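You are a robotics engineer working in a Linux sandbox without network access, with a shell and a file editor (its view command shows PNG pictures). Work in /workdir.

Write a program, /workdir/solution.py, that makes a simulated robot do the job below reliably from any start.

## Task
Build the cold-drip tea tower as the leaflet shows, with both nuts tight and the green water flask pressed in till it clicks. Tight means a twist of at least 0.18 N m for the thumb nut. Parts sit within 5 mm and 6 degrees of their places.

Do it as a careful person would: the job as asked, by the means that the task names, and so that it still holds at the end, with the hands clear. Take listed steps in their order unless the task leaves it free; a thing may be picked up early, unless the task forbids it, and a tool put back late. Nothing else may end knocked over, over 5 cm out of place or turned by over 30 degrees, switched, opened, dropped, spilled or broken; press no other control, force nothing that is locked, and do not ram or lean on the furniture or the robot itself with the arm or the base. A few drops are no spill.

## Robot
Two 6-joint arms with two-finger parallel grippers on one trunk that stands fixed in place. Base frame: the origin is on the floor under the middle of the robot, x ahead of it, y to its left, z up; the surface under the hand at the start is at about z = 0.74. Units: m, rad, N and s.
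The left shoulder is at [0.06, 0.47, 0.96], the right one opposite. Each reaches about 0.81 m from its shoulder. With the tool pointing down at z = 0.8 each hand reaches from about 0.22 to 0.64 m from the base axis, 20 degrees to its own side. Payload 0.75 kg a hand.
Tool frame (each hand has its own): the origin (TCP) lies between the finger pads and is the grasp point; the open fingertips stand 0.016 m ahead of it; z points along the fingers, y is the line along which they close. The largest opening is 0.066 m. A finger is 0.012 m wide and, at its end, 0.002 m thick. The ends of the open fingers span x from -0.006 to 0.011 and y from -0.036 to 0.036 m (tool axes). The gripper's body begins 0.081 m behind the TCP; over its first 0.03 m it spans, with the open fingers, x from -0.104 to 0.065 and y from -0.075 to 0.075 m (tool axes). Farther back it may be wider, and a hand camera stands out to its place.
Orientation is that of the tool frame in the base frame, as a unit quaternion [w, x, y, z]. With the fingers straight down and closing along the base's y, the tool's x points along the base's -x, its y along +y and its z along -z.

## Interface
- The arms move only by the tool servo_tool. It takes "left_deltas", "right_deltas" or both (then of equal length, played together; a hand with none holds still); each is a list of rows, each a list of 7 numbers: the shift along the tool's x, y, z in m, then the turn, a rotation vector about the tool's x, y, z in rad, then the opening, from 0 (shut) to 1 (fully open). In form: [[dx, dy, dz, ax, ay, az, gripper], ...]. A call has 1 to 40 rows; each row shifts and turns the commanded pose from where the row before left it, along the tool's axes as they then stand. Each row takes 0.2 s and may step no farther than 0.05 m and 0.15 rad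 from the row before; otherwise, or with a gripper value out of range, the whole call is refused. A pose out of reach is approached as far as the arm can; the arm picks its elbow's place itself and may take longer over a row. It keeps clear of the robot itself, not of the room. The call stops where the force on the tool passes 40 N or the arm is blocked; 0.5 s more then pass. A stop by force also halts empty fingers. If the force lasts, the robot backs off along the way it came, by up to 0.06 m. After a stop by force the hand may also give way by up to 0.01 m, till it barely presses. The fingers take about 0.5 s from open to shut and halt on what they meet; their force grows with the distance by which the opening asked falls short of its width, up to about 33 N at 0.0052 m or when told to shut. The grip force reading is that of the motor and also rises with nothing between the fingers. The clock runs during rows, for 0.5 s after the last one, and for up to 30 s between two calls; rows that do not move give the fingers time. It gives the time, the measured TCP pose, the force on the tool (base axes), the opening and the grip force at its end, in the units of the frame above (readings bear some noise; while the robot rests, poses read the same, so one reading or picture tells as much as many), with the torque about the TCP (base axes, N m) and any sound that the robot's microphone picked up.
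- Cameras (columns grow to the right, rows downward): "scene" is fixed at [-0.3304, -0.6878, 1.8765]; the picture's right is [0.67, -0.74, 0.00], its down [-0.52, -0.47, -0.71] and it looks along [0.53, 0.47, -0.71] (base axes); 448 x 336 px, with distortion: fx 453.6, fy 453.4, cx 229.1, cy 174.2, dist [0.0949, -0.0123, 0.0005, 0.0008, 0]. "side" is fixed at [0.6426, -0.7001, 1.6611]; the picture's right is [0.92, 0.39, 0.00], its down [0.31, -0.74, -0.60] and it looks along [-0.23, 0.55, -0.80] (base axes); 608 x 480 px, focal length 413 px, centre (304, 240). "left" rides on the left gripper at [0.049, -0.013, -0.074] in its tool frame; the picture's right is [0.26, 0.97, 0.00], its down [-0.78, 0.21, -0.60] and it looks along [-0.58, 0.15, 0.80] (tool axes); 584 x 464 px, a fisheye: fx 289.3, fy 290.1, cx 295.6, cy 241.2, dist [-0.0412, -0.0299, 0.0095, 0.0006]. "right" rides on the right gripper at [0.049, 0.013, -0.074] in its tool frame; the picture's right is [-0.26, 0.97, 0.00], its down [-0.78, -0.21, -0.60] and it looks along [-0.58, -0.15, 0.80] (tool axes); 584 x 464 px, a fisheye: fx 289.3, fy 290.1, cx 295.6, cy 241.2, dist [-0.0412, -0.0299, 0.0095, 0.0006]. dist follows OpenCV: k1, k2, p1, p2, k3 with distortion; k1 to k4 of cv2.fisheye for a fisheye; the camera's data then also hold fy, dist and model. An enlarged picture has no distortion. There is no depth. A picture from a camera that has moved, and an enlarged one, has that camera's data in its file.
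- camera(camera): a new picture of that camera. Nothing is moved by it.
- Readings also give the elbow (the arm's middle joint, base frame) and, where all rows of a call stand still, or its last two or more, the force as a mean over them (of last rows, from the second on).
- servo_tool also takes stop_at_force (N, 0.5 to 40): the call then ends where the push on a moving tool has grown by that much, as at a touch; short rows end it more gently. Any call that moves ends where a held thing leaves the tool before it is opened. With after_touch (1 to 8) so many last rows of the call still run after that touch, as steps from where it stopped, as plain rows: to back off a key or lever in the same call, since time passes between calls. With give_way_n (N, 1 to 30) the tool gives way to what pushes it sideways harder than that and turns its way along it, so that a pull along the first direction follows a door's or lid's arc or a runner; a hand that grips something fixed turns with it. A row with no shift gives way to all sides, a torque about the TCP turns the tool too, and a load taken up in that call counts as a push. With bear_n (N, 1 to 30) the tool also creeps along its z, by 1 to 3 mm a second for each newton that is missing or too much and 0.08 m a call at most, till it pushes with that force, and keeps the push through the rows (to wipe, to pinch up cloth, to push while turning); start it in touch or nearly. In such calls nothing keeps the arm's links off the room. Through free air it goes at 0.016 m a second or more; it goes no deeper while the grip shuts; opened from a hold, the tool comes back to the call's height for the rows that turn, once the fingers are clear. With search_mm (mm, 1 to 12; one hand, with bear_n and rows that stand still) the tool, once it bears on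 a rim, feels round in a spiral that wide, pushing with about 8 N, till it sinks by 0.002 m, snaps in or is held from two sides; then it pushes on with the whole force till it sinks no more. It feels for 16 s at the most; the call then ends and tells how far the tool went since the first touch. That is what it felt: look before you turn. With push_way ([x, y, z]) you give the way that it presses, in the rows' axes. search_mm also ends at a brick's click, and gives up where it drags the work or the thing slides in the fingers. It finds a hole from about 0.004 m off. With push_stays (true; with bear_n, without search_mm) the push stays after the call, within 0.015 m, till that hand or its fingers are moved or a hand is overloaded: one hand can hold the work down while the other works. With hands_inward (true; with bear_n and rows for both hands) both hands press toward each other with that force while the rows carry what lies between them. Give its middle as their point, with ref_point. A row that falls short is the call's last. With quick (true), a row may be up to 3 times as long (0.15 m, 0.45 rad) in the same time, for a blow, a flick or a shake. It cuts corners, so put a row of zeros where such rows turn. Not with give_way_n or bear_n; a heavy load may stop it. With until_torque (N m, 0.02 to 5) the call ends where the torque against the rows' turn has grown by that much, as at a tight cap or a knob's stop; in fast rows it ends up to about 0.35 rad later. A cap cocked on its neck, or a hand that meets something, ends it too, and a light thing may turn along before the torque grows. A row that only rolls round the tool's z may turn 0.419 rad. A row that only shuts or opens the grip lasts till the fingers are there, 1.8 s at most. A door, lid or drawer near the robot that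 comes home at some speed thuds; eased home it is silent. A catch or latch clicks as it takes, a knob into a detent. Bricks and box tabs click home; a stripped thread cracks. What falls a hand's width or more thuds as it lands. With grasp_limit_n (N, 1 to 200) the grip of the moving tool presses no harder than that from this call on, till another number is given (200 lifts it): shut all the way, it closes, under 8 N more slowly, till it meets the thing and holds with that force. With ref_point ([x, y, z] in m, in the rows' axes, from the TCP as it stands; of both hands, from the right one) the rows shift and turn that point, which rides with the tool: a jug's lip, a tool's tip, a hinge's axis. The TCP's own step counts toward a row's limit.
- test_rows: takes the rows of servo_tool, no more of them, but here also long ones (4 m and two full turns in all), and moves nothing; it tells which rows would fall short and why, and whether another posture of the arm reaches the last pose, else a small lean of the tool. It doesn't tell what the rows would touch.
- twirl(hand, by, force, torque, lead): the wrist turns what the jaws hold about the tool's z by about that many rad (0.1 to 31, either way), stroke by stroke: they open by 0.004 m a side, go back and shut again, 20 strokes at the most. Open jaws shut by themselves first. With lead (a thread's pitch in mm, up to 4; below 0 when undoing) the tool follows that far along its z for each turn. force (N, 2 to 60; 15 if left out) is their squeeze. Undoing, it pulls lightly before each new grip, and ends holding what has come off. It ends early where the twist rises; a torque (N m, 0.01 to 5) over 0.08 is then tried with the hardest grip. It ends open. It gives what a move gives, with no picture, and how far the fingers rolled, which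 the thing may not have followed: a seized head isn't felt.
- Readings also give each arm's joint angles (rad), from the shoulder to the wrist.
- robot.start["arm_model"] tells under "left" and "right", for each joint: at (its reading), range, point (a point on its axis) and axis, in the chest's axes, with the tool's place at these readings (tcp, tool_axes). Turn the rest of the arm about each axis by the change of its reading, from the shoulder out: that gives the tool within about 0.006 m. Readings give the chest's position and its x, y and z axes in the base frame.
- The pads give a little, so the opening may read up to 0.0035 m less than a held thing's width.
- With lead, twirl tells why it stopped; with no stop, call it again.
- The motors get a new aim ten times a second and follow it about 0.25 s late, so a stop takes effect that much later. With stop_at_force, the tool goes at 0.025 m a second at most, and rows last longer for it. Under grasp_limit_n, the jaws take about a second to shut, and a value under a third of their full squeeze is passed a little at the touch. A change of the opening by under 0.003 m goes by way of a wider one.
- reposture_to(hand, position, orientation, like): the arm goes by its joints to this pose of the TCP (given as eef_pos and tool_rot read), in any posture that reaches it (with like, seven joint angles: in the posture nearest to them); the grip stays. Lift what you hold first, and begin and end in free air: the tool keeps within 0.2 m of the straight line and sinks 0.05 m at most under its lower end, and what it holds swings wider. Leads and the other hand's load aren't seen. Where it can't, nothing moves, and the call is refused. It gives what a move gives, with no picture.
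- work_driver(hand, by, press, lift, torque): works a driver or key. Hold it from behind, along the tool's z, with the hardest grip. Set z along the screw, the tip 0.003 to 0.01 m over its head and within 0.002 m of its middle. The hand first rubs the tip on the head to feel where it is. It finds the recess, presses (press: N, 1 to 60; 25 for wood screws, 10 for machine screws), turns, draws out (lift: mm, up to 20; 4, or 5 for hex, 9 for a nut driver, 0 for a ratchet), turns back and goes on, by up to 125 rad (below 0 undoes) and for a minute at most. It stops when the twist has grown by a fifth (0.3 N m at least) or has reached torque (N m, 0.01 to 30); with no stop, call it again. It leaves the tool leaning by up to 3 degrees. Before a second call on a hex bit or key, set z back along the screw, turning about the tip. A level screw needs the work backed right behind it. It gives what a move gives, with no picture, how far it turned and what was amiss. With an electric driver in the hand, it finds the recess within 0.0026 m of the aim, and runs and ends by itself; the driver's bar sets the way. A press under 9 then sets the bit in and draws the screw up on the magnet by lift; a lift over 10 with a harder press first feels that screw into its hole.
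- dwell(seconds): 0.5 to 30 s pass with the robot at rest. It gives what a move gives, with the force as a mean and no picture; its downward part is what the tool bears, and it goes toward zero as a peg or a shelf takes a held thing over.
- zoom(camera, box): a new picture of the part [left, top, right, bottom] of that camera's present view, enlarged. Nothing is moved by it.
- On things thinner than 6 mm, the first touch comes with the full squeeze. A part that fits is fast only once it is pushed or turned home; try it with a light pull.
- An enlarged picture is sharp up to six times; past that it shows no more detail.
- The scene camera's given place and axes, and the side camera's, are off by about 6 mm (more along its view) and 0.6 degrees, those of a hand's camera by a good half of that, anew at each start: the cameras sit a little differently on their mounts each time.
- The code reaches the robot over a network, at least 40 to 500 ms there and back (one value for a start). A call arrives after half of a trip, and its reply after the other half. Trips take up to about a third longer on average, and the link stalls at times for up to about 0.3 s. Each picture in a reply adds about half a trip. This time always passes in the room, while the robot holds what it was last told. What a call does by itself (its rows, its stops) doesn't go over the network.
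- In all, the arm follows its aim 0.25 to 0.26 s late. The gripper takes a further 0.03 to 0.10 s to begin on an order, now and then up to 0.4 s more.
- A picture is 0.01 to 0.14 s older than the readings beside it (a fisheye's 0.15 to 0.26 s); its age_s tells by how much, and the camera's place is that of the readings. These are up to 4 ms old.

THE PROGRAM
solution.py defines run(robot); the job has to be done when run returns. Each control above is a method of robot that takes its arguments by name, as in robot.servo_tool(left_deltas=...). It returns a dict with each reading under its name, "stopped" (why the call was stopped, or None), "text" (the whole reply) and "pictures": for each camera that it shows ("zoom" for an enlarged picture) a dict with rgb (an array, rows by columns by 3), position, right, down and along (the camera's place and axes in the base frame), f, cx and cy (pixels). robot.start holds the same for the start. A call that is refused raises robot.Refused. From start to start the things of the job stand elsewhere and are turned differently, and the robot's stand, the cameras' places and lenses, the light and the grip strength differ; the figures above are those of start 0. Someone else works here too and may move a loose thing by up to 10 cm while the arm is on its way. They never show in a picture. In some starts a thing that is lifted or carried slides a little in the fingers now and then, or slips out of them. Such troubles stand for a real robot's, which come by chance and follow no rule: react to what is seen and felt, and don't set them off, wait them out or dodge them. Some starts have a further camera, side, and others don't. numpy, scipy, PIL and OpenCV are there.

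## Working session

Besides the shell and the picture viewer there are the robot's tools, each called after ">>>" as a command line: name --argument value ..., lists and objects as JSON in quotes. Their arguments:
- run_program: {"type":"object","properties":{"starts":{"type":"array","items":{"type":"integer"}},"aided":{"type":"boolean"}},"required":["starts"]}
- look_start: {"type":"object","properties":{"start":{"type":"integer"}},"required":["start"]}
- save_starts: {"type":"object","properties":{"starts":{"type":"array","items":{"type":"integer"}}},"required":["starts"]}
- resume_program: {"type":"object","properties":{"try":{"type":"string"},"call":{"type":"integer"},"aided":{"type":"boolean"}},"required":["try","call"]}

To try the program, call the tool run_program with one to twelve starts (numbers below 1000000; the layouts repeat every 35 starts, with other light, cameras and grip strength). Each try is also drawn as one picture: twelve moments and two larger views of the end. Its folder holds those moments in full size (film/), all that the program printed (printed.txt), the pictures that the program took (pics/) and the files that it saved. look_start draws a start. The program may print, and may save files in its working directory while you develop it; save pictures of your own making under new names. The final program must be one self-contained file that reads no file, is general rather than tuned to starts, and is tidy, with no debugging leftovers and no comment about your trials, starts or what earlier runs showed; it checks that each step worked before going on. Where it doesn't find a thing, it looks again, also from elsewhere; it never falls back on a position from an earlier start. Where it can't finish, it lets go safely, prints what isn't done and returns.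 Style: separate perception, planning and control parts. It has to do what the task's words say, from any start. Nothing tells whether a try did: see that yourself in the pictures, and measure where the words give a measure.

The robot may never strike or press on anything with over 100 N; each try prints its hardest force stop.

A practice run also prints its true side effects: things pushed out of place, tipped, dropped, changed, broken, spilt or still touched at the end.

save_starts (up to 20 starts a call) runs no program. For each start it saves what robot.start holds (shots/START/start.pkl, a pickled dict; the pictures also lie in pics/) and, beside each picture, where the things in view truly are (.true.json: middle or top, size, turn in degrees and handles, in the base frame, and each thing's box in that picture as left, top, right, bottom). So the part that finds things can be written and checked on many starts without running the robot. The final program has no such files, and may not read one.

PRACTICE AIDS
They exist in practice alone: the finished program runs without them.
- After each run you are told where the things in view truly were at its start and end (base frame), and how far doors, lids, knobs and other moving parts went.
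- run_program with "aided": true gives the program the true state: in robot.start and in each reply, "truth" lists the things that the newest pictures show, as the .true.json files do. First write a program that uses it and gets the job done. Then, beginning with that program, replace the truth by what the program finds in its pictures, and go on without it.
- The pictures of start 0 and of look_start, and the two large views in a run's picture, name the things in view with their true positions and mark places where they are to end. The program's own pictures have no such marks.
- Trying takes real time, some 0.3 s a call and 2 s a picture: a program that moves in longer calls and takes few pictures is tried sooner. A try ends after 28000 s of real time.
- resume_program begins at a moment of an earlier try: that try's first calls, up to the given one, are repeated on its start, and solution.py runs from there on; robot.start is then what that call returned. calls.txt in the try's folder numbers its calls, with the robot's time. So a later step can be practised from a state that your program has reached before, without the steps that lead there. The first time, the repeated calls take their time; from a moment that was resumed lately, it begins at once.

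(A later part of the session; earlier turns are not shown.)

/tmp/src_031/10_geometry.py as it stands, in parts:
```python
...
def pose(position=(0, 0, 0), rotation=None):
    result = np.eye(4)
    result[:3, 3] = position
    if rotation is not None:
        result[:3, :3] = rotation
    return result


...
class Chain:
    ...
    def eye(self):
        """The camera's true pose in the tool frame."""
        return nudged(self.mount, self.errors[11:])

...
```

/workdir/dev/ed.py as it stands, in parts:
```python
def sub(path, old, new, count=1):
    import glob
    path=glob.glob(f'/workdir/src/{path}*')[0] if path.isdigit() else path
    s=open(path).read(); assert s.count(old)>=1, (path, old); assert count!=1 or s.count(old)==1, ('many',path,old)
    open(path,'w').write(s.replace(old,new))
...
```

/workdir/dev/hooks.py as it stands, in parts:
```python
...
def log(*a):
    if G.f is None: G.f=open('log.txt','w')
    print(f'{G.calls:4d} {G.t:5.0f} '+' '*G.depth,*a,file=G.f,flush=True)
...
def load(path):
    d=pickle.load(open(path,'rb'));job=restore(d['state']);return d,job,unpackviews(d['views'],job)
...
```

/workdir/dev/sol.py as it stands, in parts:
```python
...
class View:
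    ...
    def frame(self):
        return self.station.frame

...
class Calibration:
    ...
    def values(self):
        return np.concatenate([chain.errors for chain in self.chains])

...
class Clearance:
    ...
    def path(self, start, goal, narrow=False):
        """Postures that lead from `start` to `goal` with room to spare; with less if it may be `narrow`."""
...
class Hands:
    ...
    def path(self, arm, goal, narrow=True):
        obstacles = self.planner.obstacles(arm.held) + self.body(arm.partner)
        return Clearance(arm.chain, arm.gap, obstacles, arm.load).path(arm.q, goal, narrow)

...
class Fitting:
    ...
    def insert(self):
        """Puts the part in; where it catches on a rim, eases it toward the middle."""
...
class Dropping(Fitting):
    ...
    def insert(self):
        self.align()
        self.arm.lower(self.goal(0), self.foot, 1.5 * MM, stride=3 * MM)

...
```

>>> run_program --starts '[175,159,147,176,140,119,179,107,181,188,191,192]' --aided true

```text
start 175: the program ran to its end; ended at 1881 s after 951 calls; force stops 0; side effects: none; picture: runs/032_start175/film.png
truly, at the start (base frame, m): tower post middle [0.52, 0.109, 0.751], turned -90.0 degrees; tower post middle [0.399, 0.163, 0.751], turned -87.0 degrees; square-holed shelf middle [0.556, -0.213, 0.746], turned -6.0 degrees; round-holed shelf middle [0.748, -0.347, 0.746], turned 88.0 degrees; glass carafe middle [0.557, 0.242, 0.782], turned -56.0 degrees; china funnel middle [0.59, 0.393, 0.75], turned 40.0 degrees; leaf chamber middle [0.358, 0.388, 0.777], turned -94.0 degrees; tall sieve middle [0.38, 0.256, 0.769], turned 75.0 degrees; rolled tea ball middle [0.283, -0.01, 0.754], turned 6.0 degrees; drip spreader middle [0.288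, -0.205, 0.748], turned 169.0 degrees; brass dripper middle [0.512, -0.36, 0.76], turned 42.0 degrees; walnut lid middle [0.366, -0.301, 0.753], turned -100.0 degrees; thumb nut middle [0.277, 0.11, 0.753], turned 85.0 degrees; thumb nut middle [0.35, 0.03, 0.753], turned -177.0 degrees; green water flask middle [0.424, -0.45, 0.784], turned 112.0 degrees; tiny dish middle [0.31, -0.125, 0.746], turned -90.0 degrees
truly, at the end (base frame, m): tower post middle [0.48, 0.018, 0.885], turned -180.0 degrees; tower post middle [0.48, -0.118, 0.885], turned -180.0 degrees; square-holed shelf middle [0.48, -0.05, 0.886], turned 90.0 degrees; round-holed shelf middle [0.748, -0.347, 0.746], turned 88.0 degrees; glass carafe middle [0.48, -0.051, 0.808], turned -101.0 degrees; china funnel middle [0.48, -0.051, 0.852], turned 100.0 degrees; leaf chamber middle [0.479, -0.051, 0.915], turned 35.0 degrees; tall sieve middle [0.38, 0.256, 0.769], turned 75.0 degrees; rolled tea ball middle [0.283, -0.01, 0.754], turned 6.0 degrees; drip spreader middle [0.288, -0.205, 0.748], turned 169.0 degrees; brass dripper middle [0.512, -0.36, 0.76], turned 42.0 degrees; walnut lid middle [0.366, -0.301, 0.753], turned -100.0 degrees; thumb nut middle [0.277, 0.11, 0.753], turned 85.0 degrees; thumb nut middle [0.35, 0.03, 0.753], turned -177.0 degrees; green water flask middle [0.424, -0.45, 0.784], turned 112.0 degrees
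belief shoved
Setback: the tower is no longer where it was
Setback: the square-holed shelf slipped out of the fingers
Setback: the leaf chamber doesn't sit right
Setback: the fingers don't get round the leaf chamber
Setback: the tower is no longer where it was
Setback: the tower is nowhere to be seen
Setback: the tower is nowhere to be seen
Setback: the tower is nowhere to be seen
Setback: the tower is nowhere to be seen
Setback: the tower is nowhere to be seen
Setback: the tower is nowhere to be seen
Setback: the tower is nowhere to be seen
Setback: the tower is nowhere to be seen
Setback: the tower is nowhere to be seen
Giving up: too many setbacks
Not done: leaf chamber, sieve, tea ball, drip spreader, round-holed shelf, thumb nut, thumb nut, brass dripper, green water flask, walnut lid

start 159: the program ran to its end; ended at 2345 s after 1062 calls; force stops 0; side effects: none; picture: runs/032_start159/film.png
truly, at the start (base frame, m): tower post middle [0.492, 0.048, 0.751], turned -95.0 degrees; tower post middle [0.495, 0.1, 0.751], turned -90.0 degrees; square-holed shelf middle [0.496, -0.276, 0.746], turned -2.0 degrees; round-holed shelf middle [0.709, -0.387, 0.746], turned 36.0 degrees; glass carafe middle [0.59, 0.208, 0.782], turned -110.0 degrees; china funnel middle [0.337, 0.334, 0.75], turned 45.0 degrees; leaf chamber middle [0.491, 0.248, 0.777], turned -163.0 degrees; tall sieve middle [0.436, 0.166, 0.769], turned -166.0 degrees; rolled tea ball middle [0.375, -0.014, 0.754], turned -118.0 degrees; drip spreader middle [0.317, -0.246, 0.748], turned 179.0 degrees; brass dripper middle [0.46, -0.465, 0.76], turned 78.0 degrees; walnut lid middle [0.56, -0.42, 0.753], turned -103.0 degrees; thumb nut middle [0.34, 0.151,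 0.753], turned -172.0 degrees; thumb nut middle [0.371, -0.11, 0.753], turned -53.0 degrees; green water flask middle [0.707, -0.525, 0.784], turned 10.0 degrees; tiny dish middle [0.36, -0.175, 0.746], turned -90.0 degrees
truly, at the end (base frame, m): tower post middle [0.53, -0.168, 0.885], turned 0.0 degrees; tower post middle [0.53, -0.032, 0.885], turned -180.0 degrees; square-holed shelf middle [0.53, -0.1, 0.886], turned 90.0 degrees; round-holed shelf middle [0.709, -0.387, 0.746], turned 36.0 degrees; glass carafe middle [0.531, -0.1, 0.808], turned 74.0 degrees; china funnel middle [0.53, -0.1, 0.852], turned -147.0 degrees; leaf chamber middle [0.493, 0.247, 0.777], turned -163.0 degrees; tall sieve middle [0.436, 0.166, 0.769], turned -166.0 degrees; rolled tea ball middle [0.375, -0.014, 0.754], turned -118.0 degrees; drip spreader middle [0.317, -0.246, 0.748], turned 179.0 degrees; brass dripper middle [0.46, -0.465, 0.76], turned 78.0 degrees; walnut lid middle [0.56, -0.42, 0.753], turned -103.0 degrees; thumb nut middle [0.34, 0.151, 0.753], turned -172.0 degrees; thumb nut middle [0.371, -0.11, 0.753], turned -53.0 degrees; green water flask middle [0.707, -0.525, 0.784], turned 10.0 degrees
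Setback: the tower is no longer where it was
Setback: the tower is nowhere to be seen
Setback: the tower is nowhere to be seen
Setback: the tower is nowhere to be seen
Setback: the tower is nowhere to be seen
Setback: the tower is nowhere to be seen
Setback: the tower is nowhere to be seen
Setback: the tower is nowhere to be seen
Setback: the tower is nowhere to be seen
Setback: the tower is nowhere to be seen
Setback: the tower is nowhere to be seen
Setback: the tower is nowhere to be seen
Giving up: too many setbacks
Not done: leaf chamber, sieve, tea ball, drip spreader, round-holed shelf, thumb nut, thumb nut, brass dripper, green water flask, walnut lid

start 147: the program ran to its end; ended at 2366 s after 1077 calls; force stops 0; side effects: none; picture: runs/032_start147/film.png
truly, at the start (base frame, m): tower post middle [0.511, -0.004, 0.751], turned -95.0 degrees; tower post middle [0.496, 0.058, 0.751], turned -93.0 degrees; square-holed shelf middle [0.553, -0.295, 0.746], turned -3.0 degrees; round-holed shelf middle [0.593, -0.387, 0.746], turned -2.0 degrees; glass carafe middle [0.593, 0.2, 0.782], turned 146.0 degrees; china funnel middle [0.474, 0.229, 0.75], turned -73.0 degrees; leaf chamber middle [0.527, 0.331, 0.777], turned 1.0 degrees; tall sieve middle [0.369, 0.138, 0.769], turned 10.0 degrees; rolled tea ball middle [0.295, -0.21, 0.754], turned -20.0 degrees; drip spreader middle [0.364, -0.1, 0.748], turned 112.0 degrees; brass dripper middle [0.649, -0.509, 0.76], turned -90.0 degrees; walnut lid middle [0.323, -0.45, 0.753], turned 17.0 degrees; thumb nut middle [0.491, 0.109, 0.753], turned -164.0 degrees; thumb nut middle [0.412, -0.352, 0.753], turned 72.0 degrees; green water flask middle [0.547, -0.605, 0.784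], turned 170.0 degrees; tiny dish middle [0.36, -0.225, 0.746], turned -90.0 degrees
truly, at the end (base frame, m): tower post middle [0.53, -0.082, 0.885], turned -90.0 degrees; tower post middle [0.53, -0.218, 0.884], turned 0.0 degrees; square-holed shelf middle [0.53, -0.15, 0.886], turned 90.0 degrees; round-holed shelf middle [0.593, -0.387, 0.746], turned -2.0 degrees; glass carafe middle [0.531, -0.149, 0.808], turned 48.0 degrees; china funnel middle [0.531, -0.15, 0.852], turned -114.0 degrees; leaf chamber middle [0.53, -0.149, 0.914], turned -39.0 degrees; tall sieve middle [0.37, 0.138, 0.769], turned 10.0 degrees; rolled tea ball middle [0.295, -0.21, 0.754], turned -20.0 degrees; drip spreader middle [0.364, -0.1, 0.748], turned 112.0 degrees; brass dripper middle [0.649, -0.509, 0.76], turned -90.0 degrees; walnut lid middle [0.323, -0.45, 0.753], turned 17.0 degrees; thumb nut middle [0.491, 0.109, 0.753], turned -164.0 degrees; thumb nut middle [0.412, -0.352, 0.753], turned 72.0 degrees; green water flask middle [0.547, -0.605, 0.784], turned 170.0 degrees
Setback: the tower is no longer where it was
Setback: the tower is nowhere to be seen
Setback: the tower is nowhere to be seen
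Setback: the tower is nowhere to be seen
Setback: the tower is nowhere to be seen
Setback: the tower is nowhere to be seen
Setback: the tower is nowhere to be seen
Setback: the tower is nowhere to be seen
Setback: the tower is nowhere to be seen
Setback: the tower is nowhere to be seen
Setback: the tower is nowhere to be seen
Setback: the tower is nowhere to be seen
Giving up: too many setbacks
Not done: sieve, tea ball, drip spreader, round-holed shelf, thumb nut, thumb nut, brass dripper, green water flask, walnut lid

start 176: the program ran to its end; ended at 2284 s after 1045 calls; force stops 0; side effects: none; picture: runs/032_start176/film.png
truly, at the start (base frame, m): tower post middle [0.48, 0.19, 0.751], turned -87.0 degrees; tower post middle [0.498, 0.249, 0.751], turned -89.0 degrees; square-holed shelf middle [0.539, -0.108, 0.746], turned 4.0 degrees; round-holed shelf middle [0.666, -0.199, 0.746], turned 177.0 degrees; glass carafe middle [0.547, 0.479, 0.782], turned -41.0 degrees; china funnel middle [0.362, 0.338, 0.75], turned 178.0 degrees; leaf chamber middle [0.643, 0.453, 0.777], turned 40.0 degrees; tall sieve middle [0.59, 0.345, 0.769], turned -173.0 degrees; rolled tea ball middle [0.527, 0.344, 0.754], turned -114.0 degrees; drip spreader middle [0.364, -0.134, 0.748], turned -43.0 degrees; brass dripper middle [0.403, -0.417, 0.76], turned -38.0 degrees; walnut lid middle [0.485, -0.223, 0.753], turned -105.0 degrees; thumb nut middle [0.3, 0.25, 0.753], turned -64.0 degrees; thumb nut middle [0.361, 0.091, 0.753], turned 171.0 degrees; green water flask middle [0.376, -0.261, 0.784], turned 90.0 degrees; tiny dish middle [0.36, -0.025, 0.746], turned -90.0 degrees
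truly, at the end (base frame, m): tower post middle [0.53, 0.118, 0.885], turned -90.0 degrees; tower post middle [0.53, -0.018, 0.885], turned 180.0 degrees; square-holed shelf middle [0.53, 0.05, 0.886], turned 90.0 degrees; round-holed shelf middle [0.666, -0.199, 0.746], turned 177.0 degrees; glass carafe middle [0.53, 0.049, 0.808], turned -116.0 degrees; china funnel middle [0.53, 0.048, 0.852], turned -126.0 degrees; leaf chamber middle [0.647, 0.456, 0.777], turned 40.0 degrees; tall sieve middle [0.59, 0.345, 0.769], turned -173.0 degrees; rolled tea ball middle [0.527, 0.344, 0.754], turned -114.0 degrees; drip spreader middle [0.364, -0.134, 0.748], turned -43.0 degrees; brass dripper middle [0.403, -0.417, 0.76], turned -38.0 degrees; walnut lid middle [0.485, -0.223, 0.753], turned -105.0 degrees; thumb nut middle [0.3, 0.25, 0.753], turned -64.0 degrees; thumb nut middle [0.361, 0.091, 0.753], turned 171.0 degrees; green water flask middle [0.376, -0.261, 0.784], turned 90.0 degrees
Setback: the tower is no longer where it was
Setback: the tower is nowhere to be seen
Setback: the tower is nowhere to be seen
Setback: the tower is nowhere to be seen
Setback: the tower is nowhere to be seen
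Setback: the tower is nowhere to be seen
Setback: the tower is nowhere to be seen
Setback: the tower is nowhere to be seen
Setback: the tower is nowhere to be seen
Setback: the tower is nowhere to be seen
Setback: the tower is nowhere to be seen
Setback: the tower is no longer where it was
Giving up: too many setbacks
Setback: the leaf chamber isn't where it was left
Not done: leaf chamber, sieve, tea ball, drip spreader, round-holed shelf, thumb nut, thumb nut, brass dripper, green water flask, walnut lid

start 140: the program ran to its end; ended at 2074 s after 925 calls; force stops 0; side effects: none; picture: runs/032_start140/film.png
truly, at the start (base frame, m): tower post middle [0.521, 0.109, 0.751], turned -90.0 degrees; tower post middle [0.399, 0.163, 0.751], turned -87.0 degrees; square-holed shelf middle [0.556, -0.213, 0.746], turned -6.0 degrees; round-holed shelf middle [0.748, -0.348, 0.746], turned 88.0 degrees; glass carafe middle [0.557, 0.242, 0.782], turned -56.0 degrees; china funnel middle [0.59, 0.393, 0.75], turned 40.0 degrees; leaf chamber middle [0.358, 0.388, 0.777], turned -94.0 degrees; tall sieve middle [0.38, 0.256, 0.769], turned 75.0 degrees; rolled tea ball middle [0.283, -0.01, 0.754], turned 6.0 degrees; drip spreader middle [0.288, -0.205, 0.748], turned 169.0 degrees; brass dripper middle [0.512, -0.36, 0.76], turned 42.0 degrees; walnut lid middle [0.366, -0.301, 0.753], turned -100.0 degrees; thumb nut middle [0.277, 0.11, 0.753], turned 85.0 degrees; thumb nut middle [0.35, 0.03, 0.753], turned -177.0 degrees; green water flask middle [0.423, -0.45, 0.784], turned 112.0 degrees; marble plinth middle [0.48, -0.05, 0.755], turned -90.0 degrees
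truly, at the end (base frame, m): tower post middle [0.48, 0.018, 0.884], turned -180.0 degrees; tower post middle [0.48, -0.118, 0.884], turned 180.0 degrees; square-holed shelf middle [0.48, -0.049, 0.886], turned 90.0 degrees; round-holed shelf middle [0.748, -0.348, 0.746], turned 88.0 degrees; glass carafe middle [0.48, -0.051, 0.808], turned -97.0 degrees; china funnel middle [0.48, -0.051, 0.852], turned 103.0 degrees; leaf chamber middle [0.48, -0.049, 0.914], turned 35.0 degrees; tall sieve middle [0.433, 0.329, 0.765], turned 120.0 degrees; rolled tea ball middle [0.283, -0.01, 0.754], turned 6.0 degrees; drip spreader middle [0.288, -0.205, 0.748], turned 169.0 degrees; brass dripper middle [0.512, -0.36, 0.76], turned 42.0 degrees; walnut lid middle [0.366, -0.301, 0.753], turned -100.0 degrees; thumb nut middle [0.277, 0.11, 0.753], turned 85.0 degrees; thumb nut middle [0.35, 0.03, 0.753], turned -177.0 degrees; green water flask middle [0.423, -0.45, 0.784], turned 112.0 degrees
Setback: the tower is no longer where it was
Setback: the sieve slipped out of the fingers
Setback: the tower is no longer where it was
Setback: the tower is nowhere to be seen
Setback: the tower is nowhere to be seen
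Setback: the tower is nowhere to be seen
Setback: the tower is nowhere to be seen
Setback: the tower is nowhere to be seen
Setback: the tower is nowhere to be seen
Setback: the tower is nowhere to be seen
Setback: the tower is nowhere to be seen
Setback: the tower is nowhere to be seen
Giving up: too many setbacks
Not done: sieve, tea ball, drip spreader, round-holed shelf, thumb nut, thumb nut, brass dripper, green water flask, walnut lid

start 119: the program ran to its end; ended at 2553 s after 1088 calls; force stops 0; side effects: none; picture: runs/032_start119/film.png
truly, at the start (base frame, m): tower post middle [0.587, 0.175, 0.751], turned -91.0 degrees; tower post middle [0.538, 0.222, 0.751], turned -89.0 degrees; square-holed shelf middle [0.615, -0.101, 0.746], turned -2.0 degrees; round-holed shelf middle [0.577, -0.185, 0.746], turned -4.0 degrees; glass carafe middle [0.653, 0.495, 0.782], turned 136.0 degrees; china funnel middle [0.394, 0.447, 0.75], turned -12.0 degrees; leaf chamber middle [0.448, 0.329, 0.777], turned -143.0 degrees; tall sieve middle [0.57, 0.355, 0.769], turned 164.0 degrees; rolled tea ball middle [0.352, -0.003, 0.754], turned -95.0 degrees; drip spreader middle [0.458, -0.335, 0.748], turned 137.0 degrees; brass dripper middle [0.398, -0.21, 0.76], turned -170.0 degrees; walnut lid middle [0.61, -0.356, 0.753], turned -69.0 degrees; thumb nut middle [0.385, -0.135, 0.753], turned 179.0 degrees; thumb nut middle [0.43, 0.063, 0.753], turned 133.0 degrees; green water flask middle [0.758, -0.385, 0.784], turned 58.0 degrees; tiny dish middle [0.41, -0.025, 0.746], turned -90.0 degrees
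truly, at the end (base frame, m): tower post middle [0.58, 0.118, 0.885], turned -90.0 degrees; tower post middle [0.58, -0.018, 0.885], turned -90.0 degrees; square-holed shelf middle [0.58, 0.051, 0.886], turned -90.0 degrees; round-holed shelf middle [0.577, -0.185, 0.746], turned -4.0 degrees; glass carafe middle [0.581, 0.05, 0.808], turned 117.0 degrees; china funnel middle [0.581, 0.049, 0.852], turned -14.0 degrees; leaf chamber middle [0.581, 0.051, 0.914], turned 153.0 degrees; tall sieve middle [0.57, 0.355, 0.769], turned 164.0 degrees; rolled tea ball middle [0.352, -0.003, 0.754], turned -95.0 degrees; drip spreader middle [0.458, -0.335, 0.748], turned 137.0 degrees; brass dripper middle [0.398, -0.21, 0.76], turned -170.0 degrees; walnut lid middle [0.61, -0.356, 0.753], turned -69.0 degrees; thumb nut middle [0.385, -0.135, 0.753], turned 179.0 degrees; thumb nut middle [0.43, 0.063, 0.753], turned 133.0 degrees; green water flask middle [0.758, -0.385, 0.784], turned 58.0 degrees
belief shoved
Setback: the glass carafe slipped out of the fingers
Setback: the tower is no longer where it was
Setback: the tower is no longer where it was
Setback: the tower is nowhere to be seen
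Setback: the tower is nowhere to be seen
Setback: the tower is nowhere to be seen
Setback: the tower is nowhere to be seen
Setback: the tower is nowhere to be seen
Setback: the tower is nowhere to be seen
Setback: the tower is nowhere to be seen
Setback: the tower is nowhere to be seen
Setback: the tower is nowhere to be seen
Setback: the tower is nowhere to be seen
Setback: the tower is nowhere to be seen
Giving up: too many setbacks
Not done: leaf chamber, sieve, tea ball, drip spreader, round-holed shelf, thumb nut, thumb nut, brass dripper, green water flask, walnut lid

start 179: the program ran to its end; ended at 2250 s after 1103 calls; force stops 0; side effects: none; picture: runs/032_start179/film.png
truly, at the start (base frame, m): tower post middle [0.568, 0.052, 0.751], turned -89.0 degrees; tower post middle [0.553, 0.127, 0.751], turned -92.0 degrees; square-holed shelf middle [0.598, -0.256, 0.746], turned 0.0 degrees; round-holed shelf middle [0.724, -0.345, 0.746], turned 3.0 degrees; glass carafe middle [0.633, 0.219, 0.782], turned 176.0 degrees; china funnel middle [0.366, -0.026, 0.75], turned -142.0 degrees; leaf chamber middle [0.64, 0.347, 0.777], turned 40.0 degrees; tall sieve middle [0.363, 0.193, 0.769], turned -99.0 degrees; rolled tea ball middle [0.466, -0.219, 0.754], turned -147.0 degrees; drip spreader middle [0.392, -0.268, 0.748], turned 120.0 degrees; brass dripper middle [0.394, -0.365, 0.76], turned -90.0 degrees; walnut lid middle [0.555, -0.45, 0.753], turned 77.0 degrees; thumb nut middle [0.544, 0.178, 0.753], turned 97.0 degrees; thumb nut middle [0.447, -0.016, 0.753], turned -160.0 degrees; green water flask middle [0.659, -0.453, 0.784], turned 5.0 degrees; tiny dish middle [0.41, -0.175, 0.746], turned -90.0 degrees
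truly, at the end (base frame, m): tower post middle [0.58, -0.168, 0.885], turned 0.0 degrees; tower post middle [0.58, -0.032, 0.885], turned -89.0 degrees; square-holed shelf middle [0.58, -0.1, 0.886], turned 90.0 degrees; round-holed shelf middle [0.724, -0.345, 0.746], turned 3.0 degrees; glass carafe middle [0.58, -0.099, 0.808], turned 133.0 degrees; china funnel middle [0.58, -0.099, 0.852], turned 108.0 degrees; leaf chamber middle [0.581, -0.1, 0.914], turned -116.0 degrees; tall sieve middle [0.366, 0.198, 0.769], turned -98.0 degrees; rolled tea ball middle [0.466, -0.219, 0.754], turned -147.0 degrees; drip spreader middle [0.392, -0.268, 0.748], turned 120.0 degrees; brass dripper middle [0.394, -0.365, 0.76], turned -90.0 degrees; walnut lid middle [0.555, -0.45, 0.753], turned 77.0 degrees; thumb nut middle [0.544, 0.178, 0.753], turned 97.0 degrees; thumb nut middle [0.473, 0.492, 0.753], turned 165.0 degrees; green water flask middle [0.659, -0.453, 0.784], turned 5.0 degrees
Setback: the tower is no longer where it was
Setback: the sieve isn't where it was left
Setback: the tower is nowhere to be seen
Setback: the tower is nowhere to be seen
Setback: the tower is nowhere to be seen
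Setback: the tower is nowhere to be seen
Setback: the tower is nowhere to be seen
Setback: the tower is nowhere to be seen
Setback: the tower is nowhere to be seen
Setback: the tower is nowhere to be seen
Setback: the tower is nowhere to be seen
Setback: the tower is nowhere to be seen
Giving up: too many setbacks
Not done: sieve, tea ball, drip spreader, round-holed shelf, thumb nut, thumb nut, brass dripper, green water flask, walnut lid

start 107: the program ran to its end; ended at 2218 s after 1132 calls; force stops 0; side effects: none; picture: runs/032_start107/film.png
truly, at the start (base frame, m): tower post middle [0.53, 0.051, 0.751], turned -87.0 degrees; tower post middle [0.439, 0.104, 0.751], turned -88.0 degrees; square-holed shelf middle [0.528, -0.249, 0.746], turned 5.0 degrees; round-holed shelf middle [0.658, -0.366, 0.746], turned 157.0 degrees; glass carafe middle [0.329, 0.249, 0.782], turned 18.0 degrees; china funnel middle [0.505, 0.191, 0.75], turned -160.0 degrees; leaf chamber middle [0.574, 0.284, 0.777], turned 35.0 degrees; tall sieve middle [0.425, 0.337, 0.769], turned -123.0 degrees; rolled tea ball middle [0.319, -0.132, 0.752], turned 44.0 degrees; drip spreader middle [0.404, -0.026, 0.748], turned 115.0 degrees; brass dripper middle [0.347, -0.299, 0.76], turned -95.0 degrees; walnut lid middle [0.704, -0.165, 0.753], turned -108.0 degrees; thumb nut middle [0.422, 0.213, 0.753], turned -36.0 degrees; thumb nut middle [0.299, 0.046, 0.753], turned 132.0 degrees; green water flask middle [0.604, -0.569, 0.784], turned -62.0 degrees; tiny dish middle [0.36, -0.175, 0.746], turned -90.0 degrees
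truly, at the end (base frame, m): tower post middle [0.53, -0.032, 0.884], turned -90.0 degrees; tower post middle [0.53, -0.168, 0.884], turned -90.0 degrees; square-holed shelf middle [0.53, -0.1, 0.886], turned 90.0 degrees; round-holed shelf middle [0.658, -0.366, 0.746], turned 157.0 degrees; glass carafe middle [0.531, -0.1, 0.808], turned 141.0 degrees; china funnel middle [0.53, -0.1, 0.852], turned 42.0 degrees; leaf chamber middle [0.531, -0.099, 0.914], turned 84.0 degrees; tall sieve middle [0.532, -0.099, 0.933], turned -95.0 degrees; rolled tea ball middle [0.319, -0.132, 0.752], turned 44.0 degrees; drip spreader middle [0.404, -0.026, 0.748], turned 115.0 degrees; brass dripper middle [0.347, -0.299, 0.76], turned -95.0 degrees; walnut lid middle [0.704, -0.165, 0.753], turned -108.0 degrees; thumb nut middle [0.422, 0.213, 0.753], turned -36.0 degrees; thumb nut middle [0.299, 0.046, 0.753], turned 132.0 degrees; green water flask middle [0.604, -0.569, 0.784], turned -62.0 degrees
Setback: the tower is no longer where it was
Setback: the tower is nowhere to be seen
Setback: the tower is nowhere to be seen
Setback: the tower is nowhere to be seen
Setback: the tower is nowhere to be seen
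Setback: the tower is nowhere to be seen
Setback: the tower is nowhere to be seen
Setback: the tower is nowhere to be seen
Setback: the tower is nowhere to be seen
Setback: the tower is nowhere to be seen
Setback: the tower is nowhere to be seen
Setback: the tower is no longer where it was
Giving up: too many setbacks
Not done: sieve, tea ball, drip spreader, round-holed shelf, thumb nut, thumb nut, brass dripper, green water flask, walnut lid

start 181: the program ran to its end; ended at 2286 s after 1135 calls; force stops 0; side effects: none; picture: runs/032_start181/film.png
truly, at the start (base frame, m): tower post middle [0.542, 0.005, 0.751], turned -89.0 degrees; tower post middle [0.547, 0.073, 0.751], turned -95.0 degrees; square-holed shelf middle [0.733, -0.249, 0.746], turned -97.0 degrees; round-holed shelf middle [0.597, -0.395, 0.746], turned 4.0 degrees; glass carafe middle [0.659, 0.163, 0.782], turned 67.0 degrees; china funnel middle [0.628, 0.319, 0.75], turned 22.0 degrees; leaf chamber middle [0.522, 0.246, 0.777], turned 90.0 degrees; tall sieve middle [0.393, 0.152, 0.769], turned 114.0 degrees; rolled tea ball middle [0.457, -0.158, 0.754], turned -41.0 degrees; drip spreader middle [0.439, -0.482, 0.748], turned -103.0 degrees; brass dripper middle [0.459, -0.306, 0.76], turned 5.0 degrees; walnut lid middle [0.59, -0.565, 0.753], turned -136.0 degrees; thumb nut middle [0.443, -0.081, 0.753], turned -33.0 degrees; thumb nut middle [0.375, -0.303, 0.753], turned 114.0 degrees; green water flask middle [0.534, -0.302, 0.784], turned -3.0 degrees; tiny dish middle [0.41, -0.225, 0.746], turned -90.0 degrees
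truly, at the end (base frame, m): tower post middle [0.58, -0.218, 0.885], turned -90.0 degrees; tower post middle [0.58, -0.082, 0.885], turned -90.0 degrees; square-holed shelf middle [0.58, -0.15, 0.886], turned -90.0 degrees; round-holed shelf middle [0.597, -0.395, 0.746], turned 4.0 degrees; glass carafe middle [0.58, -0.149, 0.808], turned -105.0 degrees; china funnel middle [0.579, -0.148, 0.852], turned -134.0 degrees; leaf chamber middle [0.581, -0.15, 0.914], turned -57.0 degrees; tall sieve middle [0.393, 0.152, 0.769], turned 114.0 degrees; rolled tea ball middle [0.457, -0.158, 0.754], turned -41.0 degrees; drip spreader middle [0.439, -0.482, 0.748], turned -103.0 degrees; brass dripper middle [0.459, -0.306, 0.76], turned 5.0 degrees; walnut lid middle [0.59, -0.565, 0.753], turned -136.0 degrees; thumb nut middle [0.443, -0.081, 0.753], turned -33.0 degrees; thumb nut middle [0.375, -0.303, 0.753], turned 114.0 degrees; green water flask middle [0.534, -0.302, 0.784], turned -3.0 degrees
Setback: the china funnel isn't where it was left
Setback: the leaf chamber isn't where it was left
Setback: the tower is no longer where it was
Setback: the tower is nowhere to be seen
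Setback: the tower is nowhere to be seen
Setback: the tower is nowhere to be seen
Setback: the tower is nowhere to be seen
Setback: the tower is nowhere to be seen
Setback: the tower is nowhere to be seen
Setback: the tower is nowhere to be seen
Setback: the tower is nowhere to be seen
Setback: the tower is nowhere to be seen
Setback: the tower is nowhere to be seen
Giving up: too many setbacks
Not done: leaf chamber, sieve, tea ball, drip spreader, round-holed shelf, thumb nut, thumb nut, brass dripper, green water flask, walnut lid

start 188: the program ran to its end; ended at 1977 s after 926 calls; force stops 0; side effects: none; picture: runs/032_start188/film.png
truly, at the start (base frame, m): tower post middle [0.442, 0.096, 0.751], turned -88.0 degrees; tower post middle [0.454, 0.147, 0.751], turned -88.0 degrees; square-holed shelf middle [0.595, -0.438, 0.746], turned 36.0 degrees; round-holed shelf middle [0.645, -0.226, 0.746], turned 116.0 degrees; glass carafe middle [0.564, 0.212, 0.782], turned 96.0 degrees; china funnel middle [0.314, 0.279, 0.75], turned 1.0 degrees; leaf chamber middle [0.437, 0.222, 0.777], turned -38.0 degrees; tall sieve middle [0.464, 0.341, 0.769], turned 106.0 degrees; rolled tea ball middle [0.281, -0.365, 0.754], turned 168.0 degrees; drip spreader middle [0.35, -0.044, 0.748], turned -25.0 degrees; brass dripper middle [0.367, -0.226, 0.76], turned 174.0 degrees; walnut lid middle [0.346, -0.455, 0.753], turned 125.0 degrees; thumb nut middle [0.273, -0.279, 0.753], turned 108.0 degrees; thumb nut middle [0.466, -0.244, 0.753], turned -174.0 degrees; green water flask middle [0.382, -0.317, 0.784], turned -89.0 degrees; tiny dish middle [0.31, -0.125, 0.746], turned -90.0 degrees
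truly, at the end (base frame, m): tower post middle [0.48, -0.117, 0.885], turned -180.0 degrees; tower post middle [0.48, 0.018, 0.885], turned -90.0 degrees; square-holed shelf middle [0.48, -0.05, 0.886], turned 90.0 degrees; round-holed shelf middle [0.645, -0.226, 0.746], turned 116.0 degrees; glass carafe middle [0.479, -0.05, 0.808], turned 177.0 degrees; china funnel middle [0.479, -0.05, 0.852], turned 77.0 degrees; leaf chamber middle [0.437, 0.222, 0.777], turned -38.0 degrees; tall sieve middle [0.464, 0.341, 0.769], turned 106.0 degrees; rolled tea ball middle [0.281, -0.365, 0.754], turned 168.0 degrees; drip spreader middle [0.35, -0.044, 0.748], turned -25.0 degrees; brass dripper middle [0.367, -0.226, 0.76], turned 174.0 degrees; walnut lid middle [0.346, -0.455, 0.753], turned 125.0 degrees; thumb nut middle [0.273, -0.279, 0.753], turned 108.0 degrees; thumb nut middle [0.466, -0.244, 0.753], turned -174.0 degrees; green water flask middle [0.382, -0.317, 0.784], turned -89.0 degrees
Setback: the tower is no longer where it was
Setback: the tower is no longer where it was
Setback: the tower is nowhere to be seen
Setback: the tower is nowhere to be seen
Setback: the tower is nowhere to be seen
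Setback: the tower is nowhere to be seen
Setback: the tower is nowhere to be seen
Setback: the tower is nowhere to be seen
Setback: the tower is nowhere to be seen
Setback: the tower is nowhere to be seen
Setback: the tower is nowhere to be seen
Setback: the tower is nowhere to be seen
Giving up: too many setbacks
Not done: square-holed shelf, leaf chamber, sieve, tea ball, drip spreader, round-holed shelf, thumb nut, thumb nut, brass dripper, green water flask, walnut lid

start 191: the program ran to its end; ended at 2161 s after 972 calls; force stops 0; side effects: none; picture: runs/032_start191/film.png
truly, at the start (base frame, m): tower post middle [0.496, 0.093, 0.751], turned -89.0 degrees; tower post middle [0.416, 0.147, 0.751], turned -90.0 degrees; square-holed shelf middle [0.575, -0.231, 0.746], turned -15.0 degrees; round-holed shelf middle [0.706, -0.437, 0.746], turned 66.0 degrees; glass carafe middle [0.619, -0.008, 0.782], turned -55.0 degrees; china funnel middle [0.42, 0.396, 0.75], turned -20.0 degrees; leaf chamber middle [0.527, 0.287, 0.777], turned 66.0 degrees; tall sieve middle [0.436, 0.236, 0.769], turned -115.0 degrees; rolled tea ball middle [0.298, 0.025, 0.754], turned -18.0 degrees; drip spreader middle [0.406, -0.294, 0.748], turned -107.0 degrees; brass dripper middle [0.442, -0.388, 0.76], turned 132.0 degrees; walnut lid middle [0.279, -0.338, 0.753], turned -72.0 degrees; thumb nut middle [0.365, -0.062, 0.753], turned 164.0 degrees; thumb nut middle [0.515, 0.203, 0.753], turned 96.0 degrees; green water flask middle [0.465, -0.495, 0.784], turned -47.0 degrees; tiny dish middle [0.31, -0.125, 0.746], turned -90.0 degrees
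truly, at the end (base frame, m): tower post middle [0.48, 0.018, 0.885], turned 180.0 degrees; tower post middle [0.48, -0.118, 0.885], turned 180.0 degrees; square-holed shelf middle [0.48, -0.05, 0.886], turned 90.0 degrees; round-holed shelf middle [0.706, -0.437, 0.746], turned 66.0 degrees; glass carafe middle [0.48, -0.05, 0.808], turned -124.0 degrees; china funnel middle [0.48, -0.051, 0.852], turned -14.0 degrees; leaf chamber middle [0.481, -0.05, 0.914], turned 142.0 degrees; tall sieve middle [0.438, 0.237, 0.769], turned -115.0 degrees; rolled tea ball middle [0.298, 0.025, 0.754], turned -18.0 degrees; drip spreader middle [0.406, -0.294, 0.748], turned -107.0 degrees; brass dripper middle [0.442, -0.388, 0.76], turned 132.0 degrees; walnut lid middle [0.279, -0.338, 0.753], turned -72.0 degrees; thumb nut middle [0.365, -0.062, 0.753], turned 164.0 degrees; thumb nut middle [0.515, 0.203, 0.753], turned 96.0 degrees; green water flask middle [0.465, -0.495, 0.784], turned -47.0 degrees
Setback: the tower is no longer where it was
Setback: the tower is no longer where it was
Setback: the tower is nowhere to be seen
Setback: the tower is nowhere to be seen
Setback: the tower is nowhere to be seen
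Setback: the tower is nowhere to be seen
Setback: the tower is nowhere to be seen
Setback: the tower is nowhere to be seen
Setback: the tower is nowhere to be seen
Setback: the tower is nowhere to be seen
Setback: the tower is nowhere to be seen
Setback: the tower is nowhere to be seen
Giving up: too many setbacks
Not done: sieve, tea ball, drip spreader, round-holed shelf, thumb nut, thumb nut, brass dripper, green water flask, walnut lid

start 192: the program ran to its end; ended at 1782 s after 963 calls; force stops 0; side effects: none; picture: runs/032_start192/film.png
truly, at the start (base frame, m): tower post middle [0.488, 0.151, 0.751], turned -93.0 degrees; tower post middle [0.516, 0.2, 0.751], turned -91.0 degrees; square-holed shelf middle [0.539, -0.155, 0.746], turned 0.0 degrees; round-holed shelf middle [0.618, -0.259, 0.746], turned -11.0 degrees; glass carafe middle [0.641, 0.271, 0.782], turned -30.0 degrees; china funnel middle [0.62, 0.372, 0.75], turned 150.0 degrees; leaf chamber middle [0.449, 0.468, 0.777], turned 70.0 degrees; tall sieve middle [0.387, 0.306, 0.769], turned -153.0 degrees; rolled tea ball middle [0.361, -0.321, 0.754], turned 127.0 degrees; drip spreader middle [0.553, -0.468, 0.748], turned 159.0 degrees; brass dripper middle [0.404, 0.029, 0.76], turned 89.0 degrees; walnut lid middle [0.44, -0.245, 0.753], turned 119.0 degrees; thumb nut middle [0.304, -0.225, 0.753], turned 109.0 degrees; thumb nut middle [0.309, 0.222, 0.753], turned -159.0 degrees; green water flask middle [0.665, -0.07, 0.784], turned 66.0 degrees; tiny dish middle [0.36, -0.075, 0.746], turned -90.0 degrees
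truly, at the end (base frame, m): tower post middle [0.53, -0.068, 0.885], turned -180.0 degrees; tower post middle [0.513, 0.2, 0.751], turned -91.0 degrees; square-holed shelf middle [0.539, -0.155, 0.746], turned 0.0 degrees; round-holed shelf middle [0.618, -0.259, 0.746], turned -11.0 degrees; glass carafe middle [0.641, 0.271, 0.782], turned -30.0 degrees; china funnel middle [0.62, 0.372, 0.75], turned 150.0 degrees; leaf chamber middle [0.449, 0.468, 0.777], turned 70.0 degrees; tall sieve middle [0.387, 0.306, 0.769], turned -153.0 degrees; rolled tea ball middle [0.361, -0.321, 0.754], turned 127.0 degrees; drip spreader middle [0.553, -0.468, 0.748], turned 159.0 degrees; brass dripper middle [0.404, 0.029, 0.76], turned 89.0 degrees; walnut lid middle [0.44, -0.245, 0.753], turned 119.0 degrees; thumb nut middle [0.304, -0.225, 0.753], turned 109.0 degrees; thumb nut middle [0.309, 0.222, 0.753], turned -159.0 degrees; green water flask middle [0.665, -0.07, 0.784], turned 66.0 degrees
Setback: the tower is no longer where it was
Setback: the tower is nowhere to be seen
Setback: the tower is nowhere to be seen
Setback: the tower is nowhere to be seen
Setback: the tower is nowhere to be seen
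Setback: the tower is nowhere to be seen
Setback: the tower is nowhere to be seen
Setback: the tower is nowhere to be seen
Setback: the tower is nowhere to be seen
Setback: the tower is nowhere to be seen
Setback: the tower is nowhere to be seen
Setback: the tower is nowhere to be seen
Giving up: too many setbacks
Not done: post, glass carafe, china funnel, square-holed shelf, leaf chamber, sieve, tea ball, drip spreader, round-holed shelf, thumb nut, thumb nut, brass dripper, green water flask, walnut lid
```

```bash
cd /workdir; grep -n -A6 "^def inverse" src/10_geometry.py; cat > /tmp/t.py <<'E'
from hooks import *
import glob
for r in ('159','192'):
  out=[]
  for p in sorted(glob.glob(f'runs/032_start{r}/m/*tower*')):
    st=pickle.load(open(p,'rb'))['state'];R=list(st['built'].values())[0][:3,:3];out.append(f'{np.abs(R@R.T-np.eye(3)).max():.0e}')
  print(r,*out)
E
./q /tmp/t.py;  ./lg 032_start192 | grep -vE "nudge|travel|repos|lower|gap" | head -20 | cut -c1-170
```

```text
67:def inverse(frame):
68-    return pose(-frame[:3, :3].T @ frame[:3, 3], frame[:3, :3].T)
69-
70-
71-def carry(frame, points):
72-    """Points given in `frame`, expressed in its parent frame."""
73-    return np.asarray(points) @ frame[:3, :3].T + frame[:3, 3]
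159 7e-16 2e-15 6e-15 2e-14 6e-14 2e-13 5e-13 2e-12 5e-12 1e-11 4e-11 1e-10 4e-10 1e-09 3e-09 1e-08 3e-08 9e-08 3e-07 8e-07 2e-06 7e-06 2e-05 7e-05 2e-04 6e-04 2e-03 5e-03 2e-02 5e-02 2e-01
192 1e-15 5e-15 1e-14 4e-14 1e-13 4e-13 1e-12 3e-12 1e-11 3e-11 9e-11 3e-10 8e-10 2e-09 7e-09 2e-08 6e-08 2e-07 6e-07 2e-06 5e-06 2e-05 5e-05 1e-04 4e-04 1e-03 4e-03 1e-02 3e-02 1e-01 3e-01
 52 82 missing []
 52 82 CHECKPOINT STEP post real 223 cpu 32 05:00
 52 82 plan fit post l c0.7 t-10 at [463 150 760] q[-0.6 0.9 1.1 -0.1 1.2 -0.6] > l c1.5 t80 at [527 -62 863] q[-0.6 1.2 0.8 -1.6 0.9 1.9]
 54 116 confirm post True 0.87 [1.2 0.8 0 -0.2 0.2 -1] [486.2 149.5 751.2]
 68 136 measure post 0.74 change [-1.1 -2.1 1.2 7.5 3.7 -0.7] off seat [0 0.9 42.6 22.8 8 -12.6] true [531 -71 927] y180.0 t1
 77 142 measure post 0.78 change [-1.1 -2.2 1.4 -5.1 0.8 -0.1] off seat [-1.2 -1 30.1 -5 -6.5 -1.7] true [528 -69 915] y-180.0 t1
 85 147 measure post 0.78 change [-0.6 -1.7 2.1 -1.2 0.4 0.6] off seat [-1.5 -1.8 31 -8.2 -3.7 -0] true [528 -70 916] y-180.0 t0
 94 153 measure post 0.79 change [-0.4 -1.4 1.6 0.3 0.2 -0.6] off seat [-0.7 -1.6 30 -4.2 -1.9 -1.3] true [528 -70 915] y-180.0 t0
 107 162 measure post 0.80 change [-2.1 -0.7 2.6 11.4 7.8 0.2] off seat [-2.1 -2.1 22.9 1.5 10.6 0.5] true [530 -72 907] y-180.0 t1
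 114 166 measure post 0.75 change [-0.8 -2.1 2.6 4.3 -0.3 -0.6] off seat [-0.6 -2.2 38.1 12.2 8.8 2.4] true [531 -72 922] y-179.0 t1
 121 170 measure post 0.79 change [-0.4 -2 1.6 -4.6 0.9 0.6] off seat [-0.1 -2.5 29.7 -3 1.4 -4.8] true [530 -71 914] y-180.0 t0
 126 173 measure post 0.80 change [-0 -1.7 2.1 -1 -0.5 0.3] off seat [0.4 -1.7 29.4 -1.9 4.4 -3.6] true [530 -70 914] y-180.0 t0
 134 178 measure post 0.80 change [-0.8 -2 2.4 -2 0.7 0.7] off seat [-1.1 -2.2 27.7 -6.8 0.9 -1.1] true [529 -70 912] y-180.0 t0
 158 195 measure post 0.85 change [-0.8 -0.8 2.1 9.5 -0.6 0] off seat [-1.3 -1.1 21.7 -8.8 -0.8 7] true [528 -69 906] y-179.0 t0
 173 205 measure post 0.83 change [-1.3 -0.2 2 12.1 4.4 -0.7] off seat [-0.1 0.9 -0.5 10.7 3.8 -3.1] true [530 -70 885] y-180.0 t1
 180 211 measure post 0.82 change [0.2 0.9 0.1 0.6 -5.1 -0] off seat [0.3 0.9 0.1 0.6 -5.1 0.4] true [530 -68 885] y-180.0 t0
 180 211 CHECKPOINT STEP post real 385 cpu 40 05:03
 180 211 plan fit post l c0.5 t0 at [490 198 760] q[-0.6 0.8 1.3 0 1 -0.6] > l c0.6 t90 at [518 65 861] q[-1 1 1.4 -1.1 -1.2 0.6]
 182 219 confirm post True 0.78 [0.2 0.7 0 -0.1 0.2 -1.6] [513.5 197.7 751.1]
 200 246 measure post 0.80 change [1.1 0.5 3.2 2.4 -5.3 -2.7] off seat [-3 0.1 49.8 8.8 13.1 0.7] true [529 66 934] y-90.0 t1
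```

```bash
cd /workdir; python3 - <<'E'
import sys;sys.path.insert(0,'dev')
from ed import *
sub('10',"    return pose(-frame[:3, :3].T @ frame[:3, 3], frame[:3, :3].T)","    return np.linalg.inv(frame)")
E
cat > /tmp/t.py <<'E'
from hooks import *
import glob,re
for r in sorted(glob.glob('runs/03[12]_start*')):
    st=pickle.load(open(glob.glob(r+'/ck/*')[0],'rb'))
    ch=[[float(x) for x in m.split()[:3]] for m in re.findall(r'measure post \S+ change \[(.*?)\]',open(r+'/log.txt').read())]
    print(r[5:],[np.round(a['picture_offset']*1e3,1) for a in st['arms'].values()],len(ch),np.median(ch,0))
E
./p /tmp/t.py; ls runs/032_start192/pics | head -4; cat runs/032_start192/pics/000_left.json | tr -d ' \n'; sed -n '/^class Chain/,$p' src/10_geometry.py
```

```text
031_start108 [array([-0.4,  1.2, -0.3]), array([-0.3, -1.1,  0.5])] 13 [0.2 0.3 0. ]
031_start122 [array([-0.1, -1.3, -0.1]), array([0.5, 1. , 0.9])] 11 [0.  0.4 0.3]
031_start140 [array([-1.2, -0.3, -0.1]), array([ 1.1, -0.3,  0.8])] 10 [-0.1  0.2  0.2]
031_start142 [array([-0.8, -0.9,  0.3]), array([0.9, 0.4, 0.7])] 9 [ 0.3 -0.2  0.1]
031_start147 [array([ 0.1,  1.6, -0.2]), array([-0.9, -1.3,  1. ])] 11 [ 0.2 -0.4 -0.1]
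031_start149 [array([-0.9,  0.9, -0.1]), array([ 0.2, -1.3,  0.8])] 11 [-0.2  0.4  0.2]
031_start150 [array([-0. , -1.3, -0.1]), array([0.6, 0.9, 0.3])] 13 [-0.1  0.8  0. ]
031_start152 [array([0.7, 0.9, 0.1]), array([-0.9, -0.2,  0.6])] 10 [-0.3  1.1  0.2]
031_start155 [array([ 0.7, -0.9,  0.1]), array([-0.2,  0.8,  0.8])] 12 [ 0.1  0.3 -0.3]
031_start159 [array([-1. ,  0.9, -1.2]), array([-1.3, -1.1,  0.6])] 11 [ 0.1 -0.4  0.3]
032_start107 [array([ 1.1, -0.1,  0.3]), array([-1.3,  0.6,  0.9])] 10 [ 0.2  0.2 -0.2]
032_start119 [array([-0.6, -1.3, -0. ]), array([0.8, 0.8, 0.5])] 11 [-0.1  0.  -0.1]
032_start140 [array([-1.2, -0.3, -0.1]), array([ 1.1, -0.3,  0.8])] 10 [-0.2  0.3  0.2]
032_start147 [array([ 0.1,  1.6, -0.2]), array([-0.9, -1.3,  1. ])] 11 [ 0.2 -0.6 -0.1]
032_start159 [array([-1. ,  0.9, -1.2]), array([-1.3, -1.1,  0.6])] 11 [ 0.3 -0.2  0.5]
032_start175 [array([ 0.6, -0.8,  0.1]), array([-0.4,  1.1,  0.7])] 12 [-0.2  0.2  0.2]
032_start176 [array([-0.7,  0.9, -0. ]), array([ 0.2, -1.3,  0.6])] 13 [-0.3  0.1  0.2]
032_start179 [array([ 0.4,  1.7, -0.2]), array([-1.1, -1. ,  0.9])] 11 [-0.2 -0.1  0.2]
032_start181 [array([ 0.7, -0.9, -0.1]), array([-0.2,  1. ,  0.6])] 9 [0.2 0.3 0.2]
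032_start188 [array([-1.3,  0.2,  0. ]), array([ 1.1, -1.1,  0.9])] 15 [-0.4  0.3  0.2]
032_start191 [array([-1.2, -0.9, -0.2]), array([1.4, 0.2, 1. ])] 11 [0.1 0.1 0.3]
032_start192 [array([ 0.9, -0.9, -1.6]), array([0.4, 1.1, 0.6])] 30 [ 0.  -0.5  2.2]
000_left.json
000_left.png
000_right.json
000_right.png
{"position":[0.2932,0.0841,1.0995],"right":[-0.2547,0.9669,0.0121],"down":[0.7812,0.1984,0.592],"along":[0.57,0.1602,-0.8059],"f":289.3,"cx":295.6,"cy":241.2,"fy":290.1,"dist":[-0.0412,-0.0299,0.0095,0.0006],"model":"fisheye","age_s":0.165}class Chain:
    """One arm's kinematics: as its motors tell it, and as it truly is.

    `errors` holds the shift (3) and turn (3) of the shoulder, the zero errors of joints
    2 to 6 (5) and the shift (3) and turn (3) of the camera on its mount.
    """

    ERROR_SPREAD = np.array([0.01] * 3 + [0.012] * 5 + [0.05] * 3 + [0.004] * 3 + [0.005] * 3)

    def __init__(self, side, shoulder, mount):
        self.side = side
        self.shoulder = np.array(shoulder, float)
        self.mount = mount
        self.errors = np.zeros(len(self.ERROR_SPREAD))

    def links(self, q):
        """A point on each joint's axis, the axes and the tool pose, by the motors."""
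        waist = about_z(q[0])
        upper = waist @ about_y(q[1])
        fore = upper @ about_y(q[2])
        roll = fore @ about_z(q[3])
        tool = roll @ about_y(q[4]) @ about_z(q[5])
        elbow = self.shoulder + upper @ UPPER_ARM
        wrist = elbow + fore[:, 2] * FOREARM
        points = np.array([self.shoulder, self.shoulder, elbow, wrist, wrist, wrist])
        axes = np.array([UP, upper[:, 1], fore[:, 1], fore[:, 2], roll[:, 1], tool[:, 2]])
        return points, axes, pose(wrist + tool[:, 2] * HAND_LENGTH, tool)

    def motor_pose(self, q):
        return self.links(q)[2]

    def motor_joints(self, tool, flipped=False):
        """Joint angles (elbow up) for tool poses by the motors; NaN where out of reach."""
        wrist = tool[..., :3, 3] - HAND_LENGTH * tool[..., :3, 2] - self.shoulder
        span, upper = length(wrist), length(UPPER_ARM)
        span = np.where((0.05 < span) & (span < upper + FOREARM), span, np.nan)
        crook = np.arctan2(UPPER_ARM[0], UPPER_ARM[2])
        waist = heading(wrist)
        lean = (np.arctan2(length(wrist[..., :2]), wrist[..., 2]) - crook
                - np.arccos((upper ** 2 + span ** 2 - FOREARM ** 2) / (2 * upper * span)))
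        bend = crook + np.arccos((span ** 2 - upper ** 2 - FOREARM ** 2) / (2 * upper * FOREARM))
        level = (tool[..., 0, :3] + 1j * tool[..., 1, :3]) * np.exp(-1j * waist)[..., None]
        plane = (level.real + 1j * tool[..., 2, :3]) * np.exp(1j * (lean + bend))[..., None]
        s = -1 if flipped else 1
        return np.stack([waist, lean, bend, np.arctan2(s * level.imag[..., 2], s * plane.real[..., 2]),
                         s * np.arccos(np.clip(plane.imag[..., 2], -1, 1)),
                         np.arctan2(s * plane.imag[..., 1], -s * plane.imag[..., 0])], -1)

    def jacobian(self, q, point=(0, 0, 0)):
        """Twist of a point of the tool for each joint's turn."""
        points, axes, tool = self.links(q)
        return np.vstack([np.cross(axes, carry(tool, point) - points).T, axes.T])

    def base(self):
        rotation = turn(self.errors[3:6])
        return pose(self.shoulder + self.errors[:3] - rotation @ self.shoulder, rotation)

    def zero_errors(self):
        return np.r_[0, self.errors[6:11]]

    def tool(self, q):
        """Where the tool truly is at these readings."""
        return self.base() @ self.motor_pose(q + self.zero_errors())

    def limbs(self, q):
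        """The true frames of the forearm and the upper arm, with z along them."""
        points, axes, _ = self.links(q + self.zero_errors())
        ways = unit(points[2:4] - points[1:3])
        return [self.base() @ pose(start, np.c_[np.cross(axes[1], way), axes[1], way])
                for start, way in zip(points[2:0:-1], ways[::-1])]

    def joints(self, tool, flipped=False):
        """The readings at which the tool truly has these poses; NaN where out of reach."""
        return self.motor_joints(inverse(self.base()) @ tool, flipped) - self.zero_errors()

    def eye(self):
        """The camera's true pose in the tool frame."""
        return nudged(self.mount, self.errors[11:])

    def camera(self, q):
        return self.tool(q) @ self.eye()

    def camera_jacobian(self, q):
        """Twist of the camera for a change of each of the errors."""
        points, axes, tool = self.links(q + self.zero_errors())
        base = self.base()
        tool = base @ tool
        points = carry(base, np.vstack([[self.shoulder] * 3, points[1:]]))
        axes = np.vstack([np.eye(3), axes[1:] @ base[:3, :3].T])
        result = np.zeros((6, len(self.errors)))
        result[:3, :3] = np.eye(3)
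        result[:3, 3:11] = np.cross(axes, (tool @ self.eye())[:3, 3] - points).T
        result[3:, 3:11] = axes.T
        result[:3, 11:14] = result[3:, 14:17] = tool[:3, :3]
        return result
```

>>> save_starts --starts '[192,191]'

```text
shots/192: start.pkl, pics/000_scene.true.json, pics/000_right.true.json, pics/000_left.true.json, pics/000_side.true.json
shots/191: start.pkl, pics/000_scene.true.json, pics/000_right.true.json, pics/000_left.true.json, pics/000_side.true.json
```

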